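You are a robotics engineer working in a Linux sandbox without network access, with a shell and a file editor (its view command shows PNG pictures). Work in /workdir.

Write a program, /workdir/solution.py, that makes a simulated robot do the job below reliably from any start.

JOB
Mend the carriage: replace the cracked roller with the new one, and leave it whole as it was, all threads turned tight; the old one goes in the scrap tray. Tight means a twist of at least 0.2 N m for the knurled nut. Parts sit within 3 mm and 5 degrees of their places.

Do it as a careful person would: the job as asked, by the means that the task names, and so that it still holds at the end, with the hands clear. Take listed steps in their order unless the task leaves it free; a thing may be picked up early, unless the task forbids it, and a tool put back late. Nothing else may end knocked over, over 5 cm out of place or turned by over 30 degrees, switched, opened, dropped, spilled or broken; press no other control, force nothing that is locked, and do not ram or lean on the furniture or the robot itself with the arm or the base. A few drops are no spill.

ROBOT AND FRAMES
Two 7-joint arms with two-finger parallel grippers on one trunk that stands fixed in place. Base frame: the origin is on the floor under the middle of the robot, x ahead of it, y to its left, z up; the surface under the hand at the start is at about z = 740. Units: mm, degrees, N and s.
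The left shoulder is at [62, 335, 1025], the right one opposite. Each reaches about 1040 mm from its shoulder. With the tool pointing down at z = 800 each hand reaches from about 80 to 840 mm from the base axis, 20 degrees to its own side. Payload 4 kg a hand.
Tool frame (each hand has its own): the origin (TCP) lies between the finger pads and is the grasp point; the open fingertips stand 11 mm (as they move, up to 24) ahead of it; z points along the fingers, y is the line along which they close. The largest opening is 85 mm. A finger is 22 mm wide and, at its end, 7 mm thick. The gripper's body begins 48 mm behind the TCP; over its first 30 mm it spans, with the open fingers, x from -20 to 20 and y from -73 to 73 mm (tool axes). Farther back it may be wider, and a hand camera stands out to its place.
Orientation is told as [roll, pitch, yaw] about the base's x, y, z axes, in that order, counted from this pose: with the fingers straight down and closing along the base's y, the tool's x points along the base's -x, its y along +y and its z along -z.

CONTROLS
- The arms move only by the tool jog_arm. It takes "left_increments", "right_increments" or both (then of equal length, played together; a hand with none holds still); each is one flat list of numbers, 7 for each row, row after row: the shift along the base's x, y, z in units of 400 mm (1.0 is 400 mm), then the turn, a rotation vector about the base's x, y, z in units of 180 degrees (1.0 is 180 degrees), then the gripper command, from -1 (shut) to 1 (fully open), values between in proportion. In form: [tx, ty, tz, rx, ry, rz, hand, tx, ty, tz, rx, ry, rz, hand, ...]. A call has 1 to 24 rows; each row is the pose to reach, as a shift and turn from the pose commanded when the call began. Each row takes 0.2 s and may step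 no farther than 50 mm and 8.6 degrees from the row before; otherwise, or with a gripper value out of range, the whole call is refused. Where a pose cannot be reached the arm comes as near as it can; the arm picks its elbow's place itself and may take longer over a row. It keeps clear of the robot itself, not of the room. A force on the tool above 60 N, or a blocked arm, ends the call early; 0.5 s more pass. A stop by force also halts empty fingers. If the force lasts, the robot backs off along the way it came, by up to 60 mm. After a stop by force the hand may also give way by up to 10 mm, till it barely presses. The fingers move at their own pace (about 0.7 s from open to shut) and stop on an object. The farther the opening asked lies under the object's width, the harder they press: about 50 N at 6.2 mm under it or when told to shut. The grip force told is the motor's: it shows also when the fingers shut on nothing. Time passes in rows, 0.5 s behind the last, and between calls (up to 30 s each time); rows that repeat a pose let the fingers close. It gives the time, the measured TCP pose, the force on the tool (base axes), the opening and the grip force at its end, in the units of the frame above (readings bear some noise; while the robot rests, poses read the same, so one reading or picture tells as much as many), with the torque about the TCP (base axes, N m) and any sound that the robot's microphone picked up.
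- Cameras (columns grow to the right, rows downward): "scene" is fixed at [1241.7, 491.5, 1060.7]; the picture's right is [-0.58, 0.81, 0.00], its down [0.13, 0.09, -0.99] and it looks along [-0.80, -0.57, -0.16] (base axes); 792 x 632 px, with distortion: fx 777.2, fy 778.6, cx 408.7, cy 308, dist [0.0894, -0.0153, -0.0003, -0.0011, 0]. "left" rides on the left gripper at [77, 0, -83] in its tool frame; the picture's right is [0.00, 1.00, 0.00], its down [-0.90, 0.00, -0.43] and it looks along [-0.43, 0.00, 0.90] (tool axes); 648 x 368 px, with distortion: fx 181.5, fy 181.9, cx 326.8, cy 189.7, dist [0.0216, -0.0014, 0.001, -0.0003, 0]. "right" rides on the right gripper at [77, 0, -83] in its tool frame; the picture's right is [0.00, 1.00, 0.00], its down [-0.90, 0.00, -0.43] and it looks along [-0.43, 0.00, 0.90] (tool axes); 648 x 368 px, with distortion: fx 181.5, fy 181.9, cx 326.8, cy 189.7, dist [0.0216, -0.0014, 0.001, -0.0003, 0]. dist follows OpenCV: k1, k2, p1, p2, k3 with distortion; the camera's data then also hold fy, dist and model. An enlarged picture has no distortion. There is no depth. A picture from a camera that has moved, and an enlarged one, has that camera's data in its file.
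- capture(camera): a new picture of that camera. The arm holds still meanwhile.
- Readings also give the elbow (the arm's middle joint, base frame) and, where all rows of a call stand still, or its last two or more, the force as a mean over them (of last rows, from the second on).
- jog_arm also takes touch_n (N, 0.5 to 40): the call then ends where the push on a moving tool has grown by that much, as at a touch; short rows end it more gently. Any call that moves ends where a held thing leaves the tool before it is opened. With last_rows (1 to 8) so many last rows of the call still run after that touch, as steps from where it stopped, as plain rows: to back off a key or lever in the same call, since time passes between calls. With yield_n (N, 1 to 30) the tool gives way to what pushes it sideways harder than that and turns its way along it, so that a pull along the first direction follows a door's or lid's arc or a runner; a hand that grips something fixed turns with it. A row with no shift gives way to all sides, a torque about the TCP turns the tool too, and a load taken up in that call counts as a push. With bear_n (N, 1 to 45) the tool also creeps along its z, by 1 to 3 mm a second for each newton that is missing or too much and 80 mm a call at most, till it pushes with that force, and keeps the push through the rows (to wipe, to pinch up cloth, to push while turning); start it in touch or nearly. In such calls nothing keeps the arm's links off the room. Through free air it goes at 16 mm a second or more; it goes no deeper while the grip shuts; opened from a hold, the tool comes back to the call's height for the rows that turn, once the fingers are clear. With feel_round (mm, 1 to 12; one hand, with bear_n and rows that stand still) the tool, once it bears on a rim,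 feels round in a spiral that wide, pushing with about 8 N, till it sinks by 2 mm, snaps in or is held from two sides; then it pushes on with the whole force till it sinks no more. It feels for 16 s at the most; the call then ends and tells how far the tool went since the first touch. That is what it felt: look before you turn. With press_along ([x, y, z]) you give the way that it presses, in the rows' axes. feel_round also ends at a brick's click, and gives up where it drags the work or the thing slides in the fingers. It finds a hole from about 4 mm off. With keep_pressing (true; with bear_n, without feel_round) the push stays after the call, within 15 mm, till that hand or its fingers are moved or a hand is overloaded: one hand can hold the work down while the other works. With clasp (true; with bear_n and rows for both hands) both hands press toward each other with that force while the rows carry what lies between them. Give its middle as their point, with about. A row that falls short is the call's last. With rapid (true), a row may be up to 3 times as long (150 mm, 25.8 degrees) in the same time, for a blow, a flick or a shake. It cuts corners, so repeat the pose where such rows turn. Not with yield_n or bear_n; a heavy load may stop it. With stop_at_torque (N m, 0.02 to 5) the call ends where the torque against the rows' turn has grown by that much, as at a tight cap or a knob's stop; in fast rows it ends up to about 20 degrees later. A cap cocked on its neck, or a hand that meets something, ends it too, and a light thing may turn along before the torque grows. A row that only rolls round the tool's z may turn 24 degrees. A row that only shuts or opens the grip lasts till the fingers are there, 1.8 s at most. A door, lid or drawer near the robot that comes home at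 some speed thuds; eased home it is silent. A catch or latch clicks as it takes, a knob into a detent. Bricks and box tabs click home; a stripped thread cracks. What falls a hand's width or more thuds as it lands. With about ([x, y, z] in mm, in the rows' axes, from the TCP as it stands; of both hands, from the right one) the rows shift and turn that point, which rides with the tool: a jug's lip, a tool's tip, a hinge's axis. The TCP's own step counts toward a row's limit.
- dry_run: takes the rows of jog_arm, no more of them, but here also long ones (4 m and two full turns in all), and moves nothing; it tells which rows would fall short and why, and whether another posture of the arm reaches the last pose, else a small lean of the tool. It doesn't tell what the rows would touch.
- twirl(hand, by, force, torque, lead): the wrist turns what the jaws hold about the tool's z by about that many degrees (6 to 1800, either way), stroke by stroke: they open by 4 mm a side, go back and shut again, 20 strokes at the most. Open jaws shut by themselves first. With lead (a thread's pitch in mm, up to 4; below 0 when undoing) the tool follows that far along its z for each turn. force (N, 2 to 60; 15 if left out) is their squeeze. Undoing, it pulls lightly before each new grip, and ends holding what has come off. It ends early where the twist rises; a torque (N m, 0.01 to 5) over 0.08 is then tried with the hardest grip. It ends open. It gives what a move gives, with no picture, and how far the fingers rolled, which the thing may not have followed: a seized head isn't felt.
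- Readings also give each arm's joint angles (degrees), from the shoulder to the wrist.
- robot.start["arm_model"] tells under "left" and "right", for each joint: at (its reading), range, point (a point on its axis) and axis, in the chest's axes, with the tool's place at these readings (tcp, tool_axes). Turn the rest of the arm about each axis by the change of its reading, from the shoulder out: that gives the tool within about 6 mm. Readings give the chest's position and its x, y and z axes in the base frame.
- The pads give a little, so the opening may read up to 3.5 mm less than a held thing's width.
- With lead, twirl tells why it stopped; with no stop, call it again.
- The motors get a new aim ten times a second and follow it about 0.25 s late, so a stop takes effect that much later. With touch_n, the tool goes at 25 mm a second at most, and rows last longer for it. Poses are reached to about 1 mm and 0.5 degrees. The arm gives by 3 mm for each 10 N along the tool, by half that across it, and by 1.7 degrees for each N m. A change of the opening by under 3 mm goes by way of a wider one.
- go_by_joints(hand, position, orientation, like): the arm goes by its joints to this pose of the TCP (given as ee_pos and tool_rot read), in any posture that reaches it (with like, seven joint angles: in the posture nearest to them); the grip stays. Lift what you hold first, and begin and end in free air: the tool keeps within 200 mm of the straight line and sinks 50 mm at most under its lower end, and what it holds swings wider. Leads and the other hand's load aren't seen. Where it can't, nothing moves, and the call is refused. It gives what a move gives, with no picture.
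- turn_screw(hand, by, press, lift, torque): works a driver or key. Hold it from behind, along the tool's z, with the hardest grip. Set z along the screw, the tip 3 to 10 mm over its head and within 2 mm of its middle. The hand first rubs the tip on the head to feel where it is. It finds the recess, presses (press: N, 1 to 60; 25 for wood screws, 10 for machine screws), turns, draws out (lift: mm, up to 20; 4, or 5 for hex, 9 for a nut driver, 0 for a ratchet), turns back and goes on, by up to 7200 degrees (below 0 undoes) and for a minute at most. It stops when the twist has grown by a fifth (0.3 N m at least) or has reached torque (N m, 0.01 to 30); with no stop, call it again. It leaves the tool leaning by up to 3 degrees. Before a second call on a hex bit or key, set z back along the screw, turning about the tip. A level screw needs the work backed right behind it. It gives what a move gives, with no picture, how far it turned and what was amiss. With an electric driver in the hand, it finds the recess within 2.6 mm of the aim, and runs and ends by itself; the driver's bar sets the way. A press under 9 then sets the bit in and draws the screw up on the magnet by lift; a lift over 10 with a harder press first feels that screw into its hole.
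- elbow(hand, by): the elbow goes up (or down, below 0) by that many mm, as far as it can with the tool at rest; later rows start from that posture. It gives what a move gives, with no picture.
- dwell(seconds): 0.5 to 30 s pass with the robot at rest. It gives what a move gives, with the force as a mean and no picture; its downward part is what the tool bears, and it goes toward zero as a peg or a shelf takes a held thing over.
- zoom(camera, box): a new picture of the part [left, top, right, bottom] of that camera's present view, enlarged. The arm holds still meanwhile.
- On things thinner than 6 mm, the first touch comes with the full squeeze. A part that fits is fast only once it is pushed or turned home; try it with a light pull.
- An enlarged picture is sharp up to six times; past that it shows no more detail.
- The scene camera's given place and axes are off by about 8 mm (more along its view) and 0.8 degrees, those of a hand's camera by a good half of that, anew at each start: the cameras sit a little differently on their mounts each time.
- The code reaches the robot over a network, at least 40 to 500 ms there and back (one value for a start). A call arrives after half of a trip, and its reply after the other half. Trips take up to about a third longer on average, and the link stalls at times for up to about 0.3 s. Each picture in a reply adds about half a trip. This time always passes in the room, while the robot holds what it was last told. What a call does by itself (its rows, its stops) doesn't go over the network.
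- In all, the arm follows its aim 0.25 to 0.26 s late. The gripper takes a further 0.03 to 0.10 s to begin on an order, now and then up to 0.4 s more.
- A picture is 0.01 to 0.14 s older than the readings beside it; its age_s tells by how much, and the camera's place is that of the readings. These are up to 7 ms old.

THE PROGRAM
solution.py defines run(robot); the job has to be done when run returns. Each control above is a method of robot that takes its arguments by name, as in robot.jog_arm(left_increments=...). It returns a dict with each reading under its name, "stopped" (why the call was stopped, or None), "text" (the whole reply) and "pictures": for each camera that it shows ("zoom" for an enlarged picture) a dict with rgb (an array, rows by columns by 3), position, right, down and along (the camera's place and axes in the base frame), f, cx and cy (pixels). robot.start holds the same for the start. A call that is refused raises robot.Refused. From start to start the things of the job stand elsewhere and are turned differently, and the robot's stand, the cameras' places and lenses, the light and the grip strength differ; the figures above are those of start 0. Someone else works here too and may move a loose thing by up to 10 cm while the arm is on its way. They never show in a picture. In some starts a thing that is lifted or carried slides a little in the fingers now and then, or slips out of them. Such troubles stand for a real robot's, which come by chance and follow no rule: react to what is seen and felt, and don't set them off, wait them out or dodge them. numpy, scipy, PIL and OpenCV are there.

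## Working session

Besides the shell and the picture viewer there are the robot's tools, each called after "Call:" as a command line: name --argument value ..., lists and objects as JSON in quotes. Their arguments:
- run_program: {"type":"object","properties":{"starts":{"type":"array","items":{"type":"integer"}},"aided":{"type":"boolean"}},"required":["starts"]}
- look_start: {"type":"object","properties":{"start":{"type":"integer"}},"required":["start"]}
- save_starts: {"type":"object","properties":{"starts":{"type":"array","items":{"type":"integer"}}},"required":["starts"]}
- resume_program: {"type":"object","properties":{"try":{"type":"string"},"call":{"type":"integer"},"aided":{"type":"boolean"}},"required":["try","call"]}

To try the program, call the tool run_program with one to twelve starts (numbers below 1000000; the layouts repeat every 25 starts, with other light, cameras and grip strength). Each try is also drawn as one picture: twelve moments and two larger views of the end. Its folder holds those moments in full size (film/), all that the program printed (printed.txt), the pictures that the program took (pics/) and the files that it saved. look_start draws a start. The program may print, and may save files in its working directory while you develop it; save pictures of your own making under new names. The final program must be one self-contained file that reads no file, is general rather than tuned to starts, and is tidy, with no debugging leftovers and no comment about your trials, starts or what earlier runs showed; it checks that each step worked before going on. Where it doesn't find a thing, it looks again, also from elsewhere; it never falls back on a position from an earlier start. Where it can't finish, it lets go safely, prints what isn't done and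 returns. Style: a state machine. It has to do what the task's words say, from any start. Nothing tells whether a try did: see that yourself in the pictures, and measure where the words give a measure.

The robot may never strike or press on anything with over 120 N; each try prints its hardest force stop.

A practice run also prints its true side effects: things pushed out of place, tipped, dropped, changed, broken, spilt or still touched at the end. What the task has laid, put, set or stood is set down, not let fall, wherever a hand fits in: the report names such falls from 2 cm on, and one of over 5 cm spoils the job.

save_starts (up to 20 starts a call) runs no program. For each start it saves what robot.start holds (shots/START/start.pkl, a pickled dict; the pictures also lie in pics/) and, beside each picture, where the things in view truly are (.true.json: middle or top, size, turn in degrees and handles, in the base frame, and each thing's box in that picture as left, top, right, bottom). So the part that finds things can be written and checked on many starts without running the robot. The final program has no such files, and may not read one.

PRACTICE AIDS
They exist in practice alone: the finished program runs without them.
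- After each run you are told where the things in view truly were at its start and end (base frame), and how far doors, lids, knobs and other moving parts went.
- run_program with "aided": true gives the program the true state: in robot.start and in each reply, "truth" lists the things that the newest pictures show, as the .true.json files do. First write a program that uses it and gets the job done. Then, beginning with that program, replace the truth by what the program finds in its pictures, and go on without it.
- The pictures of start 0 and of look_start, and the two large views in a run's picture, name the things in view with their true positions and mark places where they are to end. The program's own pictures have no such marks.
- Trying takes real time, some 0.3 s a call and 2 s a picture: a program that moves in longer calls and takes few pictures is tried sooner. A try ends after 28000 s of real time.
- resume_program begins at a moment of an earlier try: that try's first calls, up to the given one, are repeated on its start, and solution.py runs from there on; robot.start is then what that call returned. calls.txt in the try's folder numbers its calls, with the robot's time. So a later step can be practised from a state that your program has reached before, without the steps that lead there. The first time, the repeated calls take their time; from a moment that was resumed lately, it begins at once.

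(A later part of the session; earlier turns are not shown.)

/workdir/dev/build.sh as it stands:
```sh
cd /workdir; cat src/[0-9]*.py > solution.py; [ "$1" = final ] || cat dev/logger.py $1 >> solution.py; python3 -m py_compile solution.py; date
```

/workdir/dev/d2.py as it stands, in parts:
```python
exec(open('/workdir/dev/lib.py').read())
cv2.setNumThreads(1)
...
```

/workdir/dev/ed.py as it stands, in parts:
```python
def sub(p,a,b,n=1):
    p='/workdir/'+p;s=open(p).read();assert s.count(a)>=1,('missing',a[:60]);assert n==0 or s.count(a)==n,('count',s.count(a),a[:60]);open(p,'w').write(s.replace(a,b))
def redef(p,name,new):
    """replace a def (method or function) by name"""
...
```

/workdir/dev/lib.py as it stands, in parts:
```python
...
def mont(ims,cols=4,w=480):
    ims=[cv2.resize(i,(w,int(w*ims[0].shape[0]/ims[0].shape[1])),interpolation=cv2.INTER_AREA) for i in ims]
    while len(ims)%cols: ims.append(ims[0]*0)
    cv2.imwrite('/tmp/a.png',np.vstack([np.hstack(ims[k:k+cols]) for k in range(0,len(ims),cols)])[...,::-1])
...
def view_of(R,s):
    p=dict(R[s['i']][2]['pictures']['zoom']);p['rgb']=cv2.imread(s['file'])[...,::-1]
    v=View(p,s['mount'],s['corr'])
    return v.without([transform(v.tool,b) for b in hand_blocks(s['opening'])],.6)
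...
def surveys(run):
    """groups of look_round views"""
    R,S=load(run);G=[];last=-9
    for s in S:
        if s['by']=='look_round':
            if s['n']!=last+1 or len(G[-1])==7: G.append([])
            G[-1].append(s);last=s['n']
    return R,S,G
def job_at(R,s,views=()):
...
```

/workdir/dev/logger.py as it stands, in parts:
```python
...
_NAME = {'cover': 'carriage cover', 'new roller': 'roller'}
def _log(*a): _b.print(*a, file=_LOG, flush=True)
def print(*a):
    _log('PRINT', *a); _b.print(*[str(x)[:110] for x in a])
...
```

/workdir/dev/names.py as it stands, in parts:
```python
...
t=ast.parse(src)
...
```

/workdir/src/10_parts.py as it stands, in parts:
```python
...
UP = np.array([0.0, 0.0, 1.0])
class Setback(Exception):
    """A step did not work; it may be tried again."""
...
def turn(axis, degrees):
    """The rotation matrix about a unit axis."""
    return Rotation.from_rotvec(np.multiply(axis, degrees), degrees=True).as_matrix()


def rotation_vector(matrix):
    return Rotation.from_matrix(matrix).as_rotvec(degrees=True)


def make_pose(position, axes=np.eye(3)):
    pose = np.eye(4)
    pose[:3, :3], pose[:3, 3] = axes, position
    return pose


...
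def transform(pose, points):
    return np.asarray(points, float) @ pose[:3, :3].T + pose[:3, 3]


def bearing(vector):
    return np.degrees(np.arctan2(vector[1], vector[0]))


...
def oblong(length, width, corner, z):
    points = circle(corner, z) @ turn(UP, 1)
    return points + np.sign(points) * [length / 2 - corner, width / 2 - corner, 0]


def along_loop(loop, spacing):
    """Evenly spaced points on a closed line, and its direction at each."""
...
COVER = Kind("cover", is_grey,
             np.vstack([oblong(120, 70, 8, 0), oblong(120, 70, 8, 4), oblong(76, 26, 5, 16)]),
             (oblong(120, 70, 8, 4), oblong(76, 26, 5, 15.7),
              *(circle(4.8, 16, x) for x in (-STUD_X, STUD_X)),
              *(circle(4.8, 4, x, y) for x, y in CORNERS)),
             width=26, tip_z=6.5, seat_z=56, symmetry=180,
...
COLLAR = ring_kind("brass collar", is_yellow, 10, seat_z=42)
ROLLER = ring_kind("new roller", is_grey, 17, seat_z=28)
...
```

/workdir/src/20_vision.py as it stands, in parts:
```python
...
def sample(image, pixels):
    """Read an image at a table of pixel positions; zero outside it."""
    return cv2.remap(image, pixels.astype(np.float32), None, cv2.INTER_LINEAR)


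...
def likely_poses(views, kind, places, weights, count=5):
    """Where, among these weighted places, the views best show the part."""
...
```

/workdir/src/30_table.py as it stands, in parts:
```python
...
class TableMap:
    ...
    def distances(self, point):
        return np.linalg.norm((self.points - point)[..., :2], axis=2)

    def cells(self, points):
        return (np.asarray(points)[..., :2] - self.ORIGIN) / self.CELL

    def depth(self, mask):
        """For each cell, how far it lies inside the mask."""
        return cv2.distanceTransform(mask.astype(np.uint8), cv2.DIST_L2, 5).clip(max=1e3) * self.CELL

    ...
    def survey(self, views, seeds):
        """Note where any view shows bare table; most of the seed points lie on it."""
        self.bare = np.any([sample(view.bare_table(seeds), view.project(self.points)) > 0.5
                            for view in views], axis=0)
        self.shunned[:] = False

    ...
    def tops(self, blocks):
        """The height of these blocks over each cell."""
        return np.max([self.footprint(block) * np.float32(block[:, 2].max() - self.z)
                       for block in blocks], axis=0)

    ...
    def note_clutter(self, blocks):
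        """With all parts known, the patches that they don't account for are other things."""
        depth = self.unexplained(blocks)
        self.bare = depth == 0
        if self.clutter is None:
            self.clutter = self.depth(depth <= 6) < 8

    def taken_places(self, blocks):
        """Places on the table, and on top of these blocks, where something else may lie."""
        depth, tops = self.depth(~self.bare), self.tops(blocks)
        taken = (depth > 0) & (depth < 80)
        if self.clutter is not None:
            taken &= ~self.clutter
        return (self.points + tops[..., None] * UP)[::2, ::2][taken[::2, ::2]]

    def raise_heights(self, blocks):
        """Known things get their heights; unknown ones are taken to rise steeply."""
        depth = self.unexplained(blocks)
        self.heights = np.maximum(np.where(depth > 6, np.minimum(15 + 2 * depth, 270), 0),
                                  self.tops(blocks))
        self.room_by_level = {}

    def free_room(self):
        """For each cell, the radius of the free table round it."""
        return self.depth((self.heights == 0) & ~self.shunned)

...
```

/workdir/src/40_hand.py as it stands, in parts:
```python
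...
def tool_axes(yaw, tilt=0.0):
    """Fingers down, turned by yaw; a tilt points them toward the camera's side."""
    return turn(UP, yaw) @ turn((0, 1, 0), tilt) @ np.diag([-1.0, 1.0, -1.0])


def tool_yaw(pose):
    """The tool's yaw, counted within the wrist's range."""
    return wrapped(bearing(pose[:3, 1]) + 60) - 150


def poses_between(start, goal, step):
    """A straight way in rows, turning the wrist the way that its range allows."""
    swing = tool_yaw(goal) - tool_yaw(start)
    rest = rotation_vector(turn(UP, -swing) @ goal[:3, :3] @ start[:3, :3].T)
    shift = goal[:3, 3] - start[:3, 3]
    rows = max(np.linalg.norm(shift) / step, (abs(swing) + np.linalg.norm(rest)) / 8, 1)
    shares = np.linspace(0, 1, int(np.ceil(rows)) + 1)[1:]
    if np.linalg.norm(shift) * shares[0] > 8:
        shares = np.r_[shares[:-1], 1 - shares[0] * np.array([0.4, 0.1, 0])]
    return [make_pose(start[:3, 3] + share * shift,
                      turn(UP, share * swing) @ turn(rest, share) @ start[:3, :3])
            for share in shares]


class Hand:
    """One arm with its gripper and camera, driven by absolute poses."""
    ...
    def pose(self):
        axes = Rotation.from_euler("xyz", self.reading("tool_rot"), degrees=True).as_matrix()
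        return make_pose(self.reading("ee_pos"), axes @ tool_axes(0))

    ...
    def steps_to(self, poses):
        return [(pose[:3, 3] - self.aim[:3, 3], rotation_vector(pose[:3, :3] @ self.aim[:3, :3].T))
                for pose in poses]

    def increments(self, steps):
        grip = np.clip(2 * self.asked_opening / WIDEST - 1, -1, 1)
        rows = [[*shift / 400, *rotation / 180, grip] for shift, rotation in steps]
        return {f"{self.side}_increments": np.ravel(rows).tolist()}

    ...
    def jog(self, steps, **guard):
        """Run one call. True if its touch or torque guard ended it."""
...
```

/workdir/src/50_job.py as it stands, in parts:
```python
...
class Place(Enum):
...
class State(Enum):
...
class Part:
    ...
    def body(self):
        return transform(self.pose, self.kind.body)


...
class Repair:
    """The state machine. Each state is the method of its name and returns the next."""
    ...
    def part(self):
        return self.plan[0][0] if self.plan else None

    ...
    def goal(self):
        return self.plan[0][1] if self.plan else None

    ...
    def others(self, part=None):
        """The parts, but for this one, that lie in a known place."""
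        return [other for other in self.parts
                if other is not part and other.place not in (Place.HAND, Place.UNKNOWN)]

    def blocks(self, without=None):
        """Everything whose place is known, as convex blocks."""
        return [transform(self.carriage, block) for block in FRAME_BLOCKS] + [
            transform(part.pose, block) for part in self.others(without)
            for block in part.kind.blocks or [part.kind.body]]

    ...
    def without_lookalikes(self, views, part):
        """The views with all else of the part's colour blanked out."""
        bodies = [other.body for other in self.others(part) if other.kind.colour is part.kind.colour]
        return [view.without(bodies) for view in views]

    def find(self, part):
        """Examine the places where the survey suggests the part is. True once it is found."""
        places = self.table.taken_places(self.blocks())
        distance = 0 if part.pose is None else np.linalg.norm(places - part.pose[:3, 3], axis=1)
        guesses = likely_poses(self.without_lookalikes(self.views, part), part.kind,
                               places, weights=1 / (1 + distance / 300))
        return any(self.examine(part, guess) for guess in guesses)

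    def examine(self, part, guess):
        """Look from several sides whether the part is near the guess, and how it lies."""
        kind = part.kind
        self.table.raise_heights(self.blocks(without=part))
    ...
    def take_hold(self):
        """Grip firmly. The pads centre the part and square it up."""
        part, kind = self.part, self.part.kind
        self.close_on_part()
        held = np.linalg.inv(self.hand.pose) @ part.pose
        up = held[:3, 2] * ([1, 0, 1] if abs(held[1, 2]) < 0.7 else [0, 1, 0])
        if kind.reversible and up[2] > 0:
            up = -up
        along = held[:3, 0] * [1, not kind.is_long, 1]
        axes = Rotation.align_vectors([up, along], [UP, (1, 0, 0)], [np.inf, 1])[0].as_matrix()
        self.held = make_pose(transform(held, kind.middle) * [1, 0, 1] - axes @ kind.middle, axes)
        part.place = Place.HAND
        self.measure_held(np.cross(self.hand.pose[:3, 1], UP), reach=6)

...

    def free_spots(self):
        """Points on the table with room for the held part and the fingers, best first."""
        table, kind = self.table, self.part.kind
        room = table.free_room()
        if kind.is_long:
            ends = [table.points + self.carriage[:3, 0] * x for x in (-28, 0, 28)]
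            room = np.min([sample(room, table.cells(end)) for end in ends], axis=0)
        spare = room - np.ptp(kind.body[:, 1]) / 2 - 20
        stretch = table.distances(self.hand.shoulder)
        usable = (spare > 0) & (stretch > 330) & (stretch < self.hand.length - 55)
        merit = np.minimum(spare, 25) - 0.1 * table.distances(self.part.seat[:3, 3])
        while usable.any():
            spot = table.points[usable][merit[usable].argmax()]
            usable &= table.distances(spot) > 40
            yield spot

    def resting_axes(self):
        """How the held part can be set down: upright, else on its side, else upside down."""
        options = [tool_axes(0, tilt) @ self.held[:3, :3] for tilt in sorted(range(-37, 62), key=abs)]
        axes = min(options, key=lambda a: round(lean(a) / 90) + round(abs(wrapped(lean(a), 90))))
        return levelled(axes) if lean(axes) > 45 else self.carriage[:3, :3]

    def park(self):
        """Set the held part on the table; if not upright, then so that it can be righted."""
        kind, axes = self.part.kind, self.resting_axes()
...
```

View /tmp/a.png

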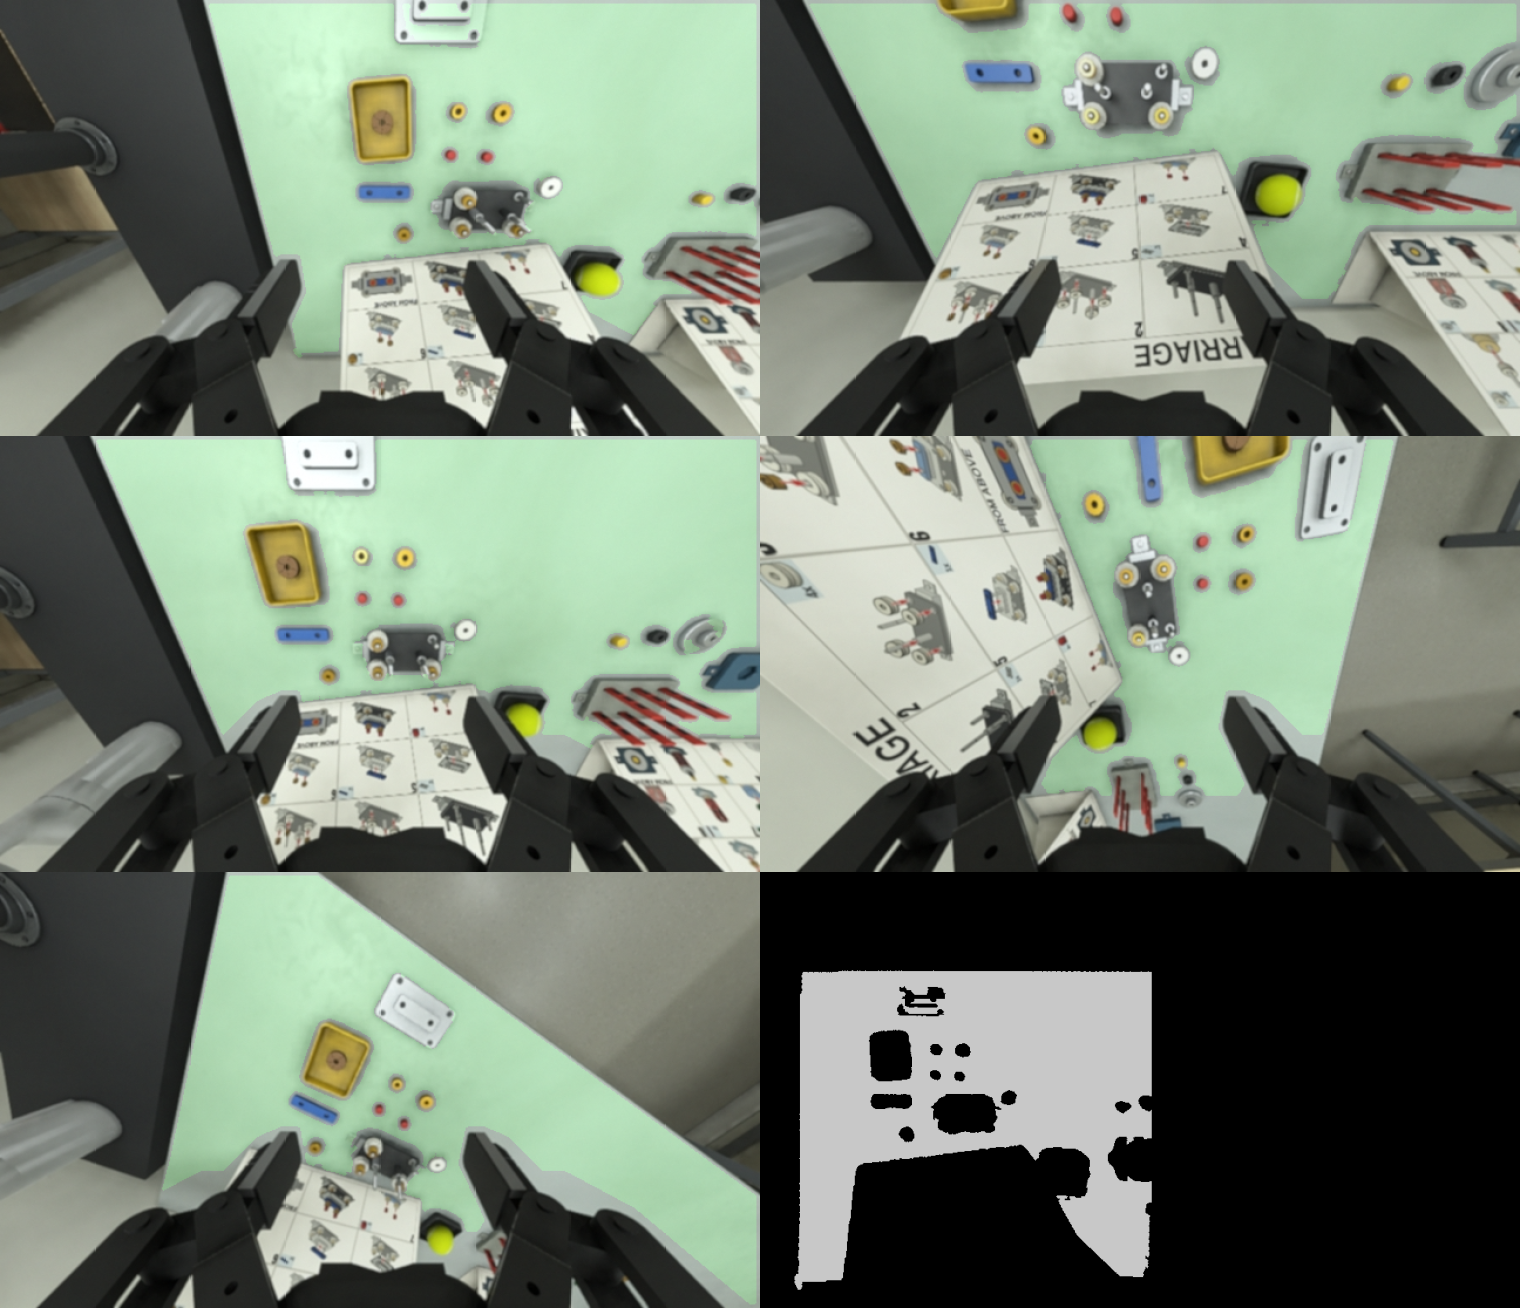

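```bash
cd /workdir && cat > /tmp/e.py <<'EOF'
exec(open('dev/ed.py').read())
redef('src/40_hand.py','poses_between','''
def poses_between(start, goal, step):
    """A straight way in rows, turning the wrist the way that its range allows."""
    def figures(pose):
        yaw = tool_yaw(pose)
        return np.r_[pose[:3, 3], rotation_vector(pose[:3, :3] @ tool_axes(yaw).T), yaw]

    first, change = figures(start), figures(goal) - figures(start)
    shift, tilt, swing = map(np.linalg.norm, np.split(change, [3, 6]))
    shares = np.linspace(0, 1, int(np.ceil(max(shift / step, (tilt + swing) / 8, 1))) + 1)[1:]
    if shift * shares[0] > 8:
        shares = np.r_[shares[:-1], 1 - shares[0] * np.array([0.4, 0.1, 0])]
    return [make_pose(row[:3], turn(row[3:6], 1) @ tool_axes(row[6]))
            for row in first + np.outer(shares, change)]
''')
redef('src/30_table.py','taken_places','''
    def taken_places(self, blocks, margin):
        """Places on the table, and on top of these blocks, where something else may lie."""
        taken = (self.depth(self.bare) < margin) & (self.depth(~self.bare) < 80)
        if self.clutter is not None:
            taken &= ~self.clutter
        return (self.points + self.tops(blocks)[..., None] * UP)[::2, ::2][taken[::2, ::2]]
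''')
sub('src/30_table.py','''    def cells(self, points):''','''    def passing_distances(self, start, point):
        """For each cell, how near the straight way from start to it comes to the point."""
        ways, offset = (self.points - start)[..., :2], (point - start)[:2]
        shares = np.clip(ways @ offset / ((ways ** 2).sum(2) + 1), 0, 1)
        return np.linalg.norm(ways * shares[..., None] - offset, axis=2)

    def cells(self, points):''')
redef('src/50_job.py','find','''
    def find(self, part):
        """Examine the places where the part may be, going by the survey. True once it is found."""
        places = self.table.taken_places(self.blocks(), margin=part.kind.radius / 3)
        distance = 0 if part.pose is None else np.linalg.norm(places - part.pose[:3, 3], axis=1)
        guesses = likely_poses(self.without_lookalikes(self.views, part), part.kind,
                               places, weights=1 / (1 + distance / 300))
        if part.pose is not None and part.pose[2, 3] < self.table.z + 10:
            guesses.insert(1, part.pose)
        return any(self.examine(part, guess) for guess in guesses)
''')
redef('src/50_job.py','free_spots','''
    def free_spots(self):
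        """Points on the table with room for the held part and the fingers.

        Those come first that lie well off the carriage and not behind other loose parts.
        """
        table, kind, seat = self.table, self.part.kind, self.part.seat[:3, 3]
        room = table.free_room()
        if kind.is_long:
            ends = [table.points + self.carriage[:3, 0] * x for x in (-28, 0, 28)]
            room = np.min([sample(room, table.cells(end)) for end in ends], axis=0)
        spare = room - np.ptp(kind.body[:, 1]) / 2 - 20
        stretch = table.distances(self.hand.shoulder)
        usable = (spare > 0) & (stretch > 330) & (stretch < self.hand.length - 55)
        merit = np.minimum(spare, 20) - 0.2 * np.abs(table.distances(self.carriage[:3, 3]) - 170)
        for other in self.others():
            if other.place is Place.TABLE:
                gap = table.passing_distances(seat, other.pose[:3, 3]) - other.kind.radius
                merit += 0.4 * np.clip(gap - kind.radius, -10, 20)
        while usable.any():
            spot = table.points[usable][merit[usable].argmax()]
            usable &= table.distances(spot) > 40
            yield spot
''')
EOF
python3 /tmp/e.py; cat > dev/t1.py <<'EOF'
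exec(open('/workdir/dev/lib.py').read())
R,S,G=surveys('012_start0')
g=G[3];V=[view_of(R,s) for s in g];j=job_at(R,g[0],V)
seeds=transform(j.carriage, along_loop(oblong(290, 180, 70, 0), 6)[0]);j.table.survey(V,seeds)
j.examine=lambda p,g:print(p.kind.name,g[:3,3],bearing(g[:3,0]))
for p in j.parts:
    if p.kind is COVER or p.place is Place.UNKNOWN: p.place=Place.UNKNOWN;t=time.time();j.find(p);print(time.time()-t)
# parking layouts
ims=[]
for run in ['012_start0','012_start6','012_start7','012_start11']:
    R,S,G=surveys(run);s=[s for s in S if s['by']=='measure_held'][0]
    V=[view_of(R,dict(x,corr=s['corr'])) for x in G[0]];j=job_at(R,s,V)
    j.table.survey(V,transform(j.carriage, along_loop(oblong(290, 180, 70, 0), 6)[0]));j.parts[1].place=Place.SEAT;j.table.note_clutter(j.blocks())
    for p in j.parts[1:8]:
        j.plan=[(p,Place.TABLE)];p.place=Place.HAND;j.table.raise_heights(j.blocks());spot=next(j.free_spots());p.pose=make_pose(spot,j.carriage[:3,:3]);p.place=Place.TABLE
    j.table.raise_heights(j.blocks());ims.append(np.dstack([(255-np.sqrt(j.table.heights)*15).clip(0,255).astype('u1')[::-1][100:420,:420]]*3))
mont(ims,2,500)
EOF
python3 dev/t1.py
```

```text
cover [512. 172. 740.] 0.0
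cover [510.5  172.36 740.  ] -0.5037415344973543
cover [496. 100. 740.] 97.5
cover [492. -16. 740.] 37.5
cover [648. -56. 740.] 165.0
cover [ 520. -224.  740.] 157.5
33.62658452987671
new roller [728. -68. 740.] 0.0
new roller [664. -84. 768.] 0.0
new roller [684. -84. 740.] 0.0
new roller [ 576. -248.  740.] 0.0
new roller [ 536. -228.  740.] 0.0
0.5307204723358154
```

View /tmp/a.png

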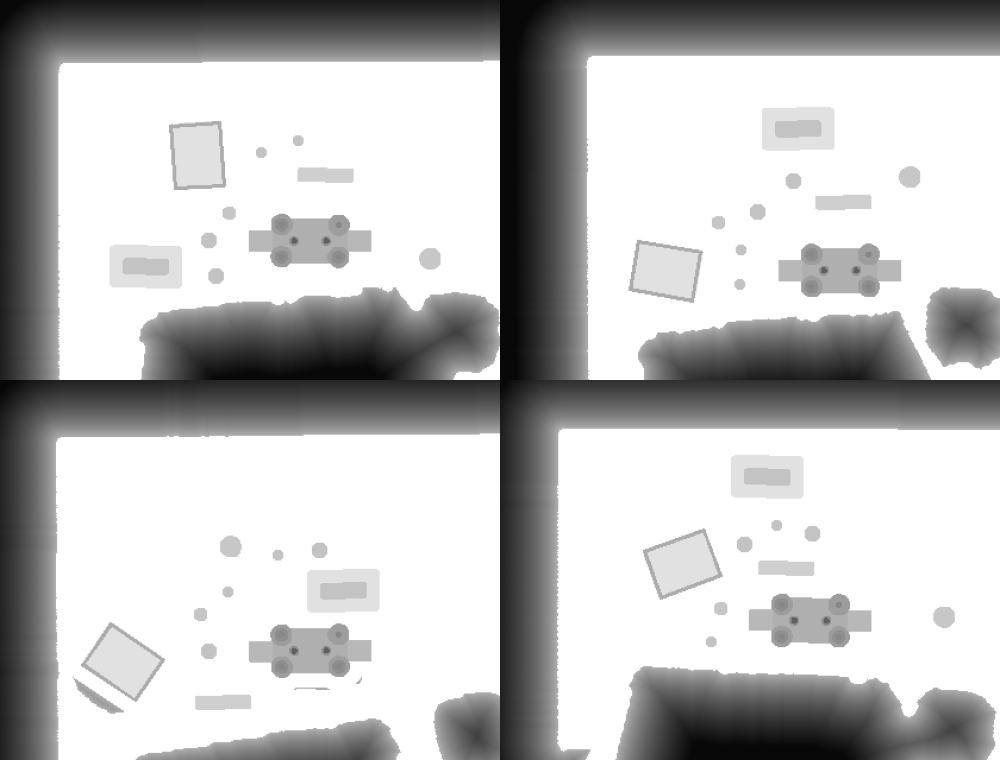

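```bash
cd /workdir && cat > dev/x_inject.py <<'EOF'


# ---- experiment: let go of parts at random moments of a carry, to practise the recovery
_print = print
def print(*a): _log('PRINT', *a)
class _Inject(Repair):
    chance = 0.5
    def __init__(self, robot):
        Repair.__init__(self, robot); self.seen = set(); self.dropped = None
        self.rng = np.random.default_rng(int(abs(robot.start['right_ee_pos'][0]) * 10) + 1)
    def travel(self, goal, opening=None):
        hand = self.hand
        key = (self.part, self.goal)
        if self.held is None or key in self.seen or self.dropped is self.part: return Repair.travel(self, goal, opening)
        self.seen.add(key)
        if self.rng.random() > self.chance: return Repair.travel(self, goal, opening)
        def move(*goals, step, **k):
            del hand.move
            rows = [r for a, b in zip((hand.aim, *goals), goals) if not np.allclose(a, b) for r in poses_between(a, b, step)]
            k = self.rng.integers(len(rows)); rows = (rows + rows[-1:] * 3)[:k + 3]
            while len(rows) > 22: hand.jog(hand.steps_to(rows[:14])); rows = rows[14:]
            inc = np.array(hand.increments(hand.steps_to(rows))['right_increments']).reshape(-1, 7)
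            inc[-3:, 6] = (self.width + 10) / 42.5 - 1
            hand.reply = hand.robot.jog_arm(right_increments=inc.ravel().tolist()); hand.aim = hand.pose if hand.reply['stopped'] else rows[-1]
            hand.asked_opening = self.width + 10
            self.dropped = self.part; self.t0 = hand.reply['clock']; self.setbacks[self.part] = 0; self.depth = len(self.plan); self.told = False
            _log('DROP', self.part.kind.name, self.goal.name, 'from', (rows[-3] @ self.held)[:3, 3] - self.carriage[:3, 3])
            raise Setback('injected')
        hand.move = move
        Repair.travel(self, goal, opening)
    def mine(self, part):
        known = [transform(p.pose, p.kind.middle) for p in self.others(part) if p is not self.tray]
        ts = [t for _, _, r in _REC[-14:][::-1] for t in r.get('truth', []) if t['name'] == _NAME.get(part.kind.name, part.kind.name)]
        return next((t for t in ts if min(np.linalg.norm(t['centre'] - q) for q in known) > 8), None)
    def look_round(self):
        Repair.look_round(self)
        if self.dropped and not self.told:
            self.told = True; t = self.mine(self.dropped)
            _log('LAND', self.dropped.kind.name, *((t['centre'] - self.carriage[:3, 3], 'tilt', t['tilt']) if t else ('unseen',)))
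    def choose(self):
        state = Repair.choose(self)
        if self.dropped and len(self.plan) < self.depth:
            _log('SAVED', self.dropped.kind.name, 'setbacks', self.setbacks[self.dropped], 'took %.0f' % (self.hand.reply['clock'] - self.t0)); self.setbacks[self.dropped] = 0; self.dropped = None
        return state
    def may_try_again(self):
        ok = Repair.may_try_again(self); part = self.part
        self.blind = getattr(self, 'blind', 0) + 1 if _REC and any(p.place is Place.UNKNOWN for p in self.parts) and self.dropped else 0
        if self.dropped and self.held is None and (self.setbacks[part] > 8 or self.blind > 3):
            part = next((p for p in self.parts if p.place is Place.UNKNOWN), part)
            _log('LOST', part.kind.name); _print('lost', part.kind.name); self.dropped = None; self.blind = 0
            if part.kind.is_long: return False
            gone = [part] + [p for p, g in self.plan if p.kind is COLLAR and part.kind is ROLLER]
            self.parts.remove(part); self.plan = [e for e in self.plan if e[0] not in gone]
            return bool(self.plan)
        return ok
    def inspect(self):
        return Repair.inspect(self) if self.old_roller in self.parts else State.END
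_CLS[0] = _Inject
EOF
python3 dev/names.py; sh dev/build.sh dev/x_inject.py
```

```text
unused globals ['run']
unknown attrs ['Refused', 'dry_run', 'fun', 'integers', 'jog_arm', 'start', 'value', 'x', 'zoom']
unused methods [] unread attrs set()
long lines [424, 443, 602, 787, 1039, 1052, 1093, 1127, 1205, 1209, 1408, 1520]
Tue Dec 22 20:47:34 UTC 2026
```

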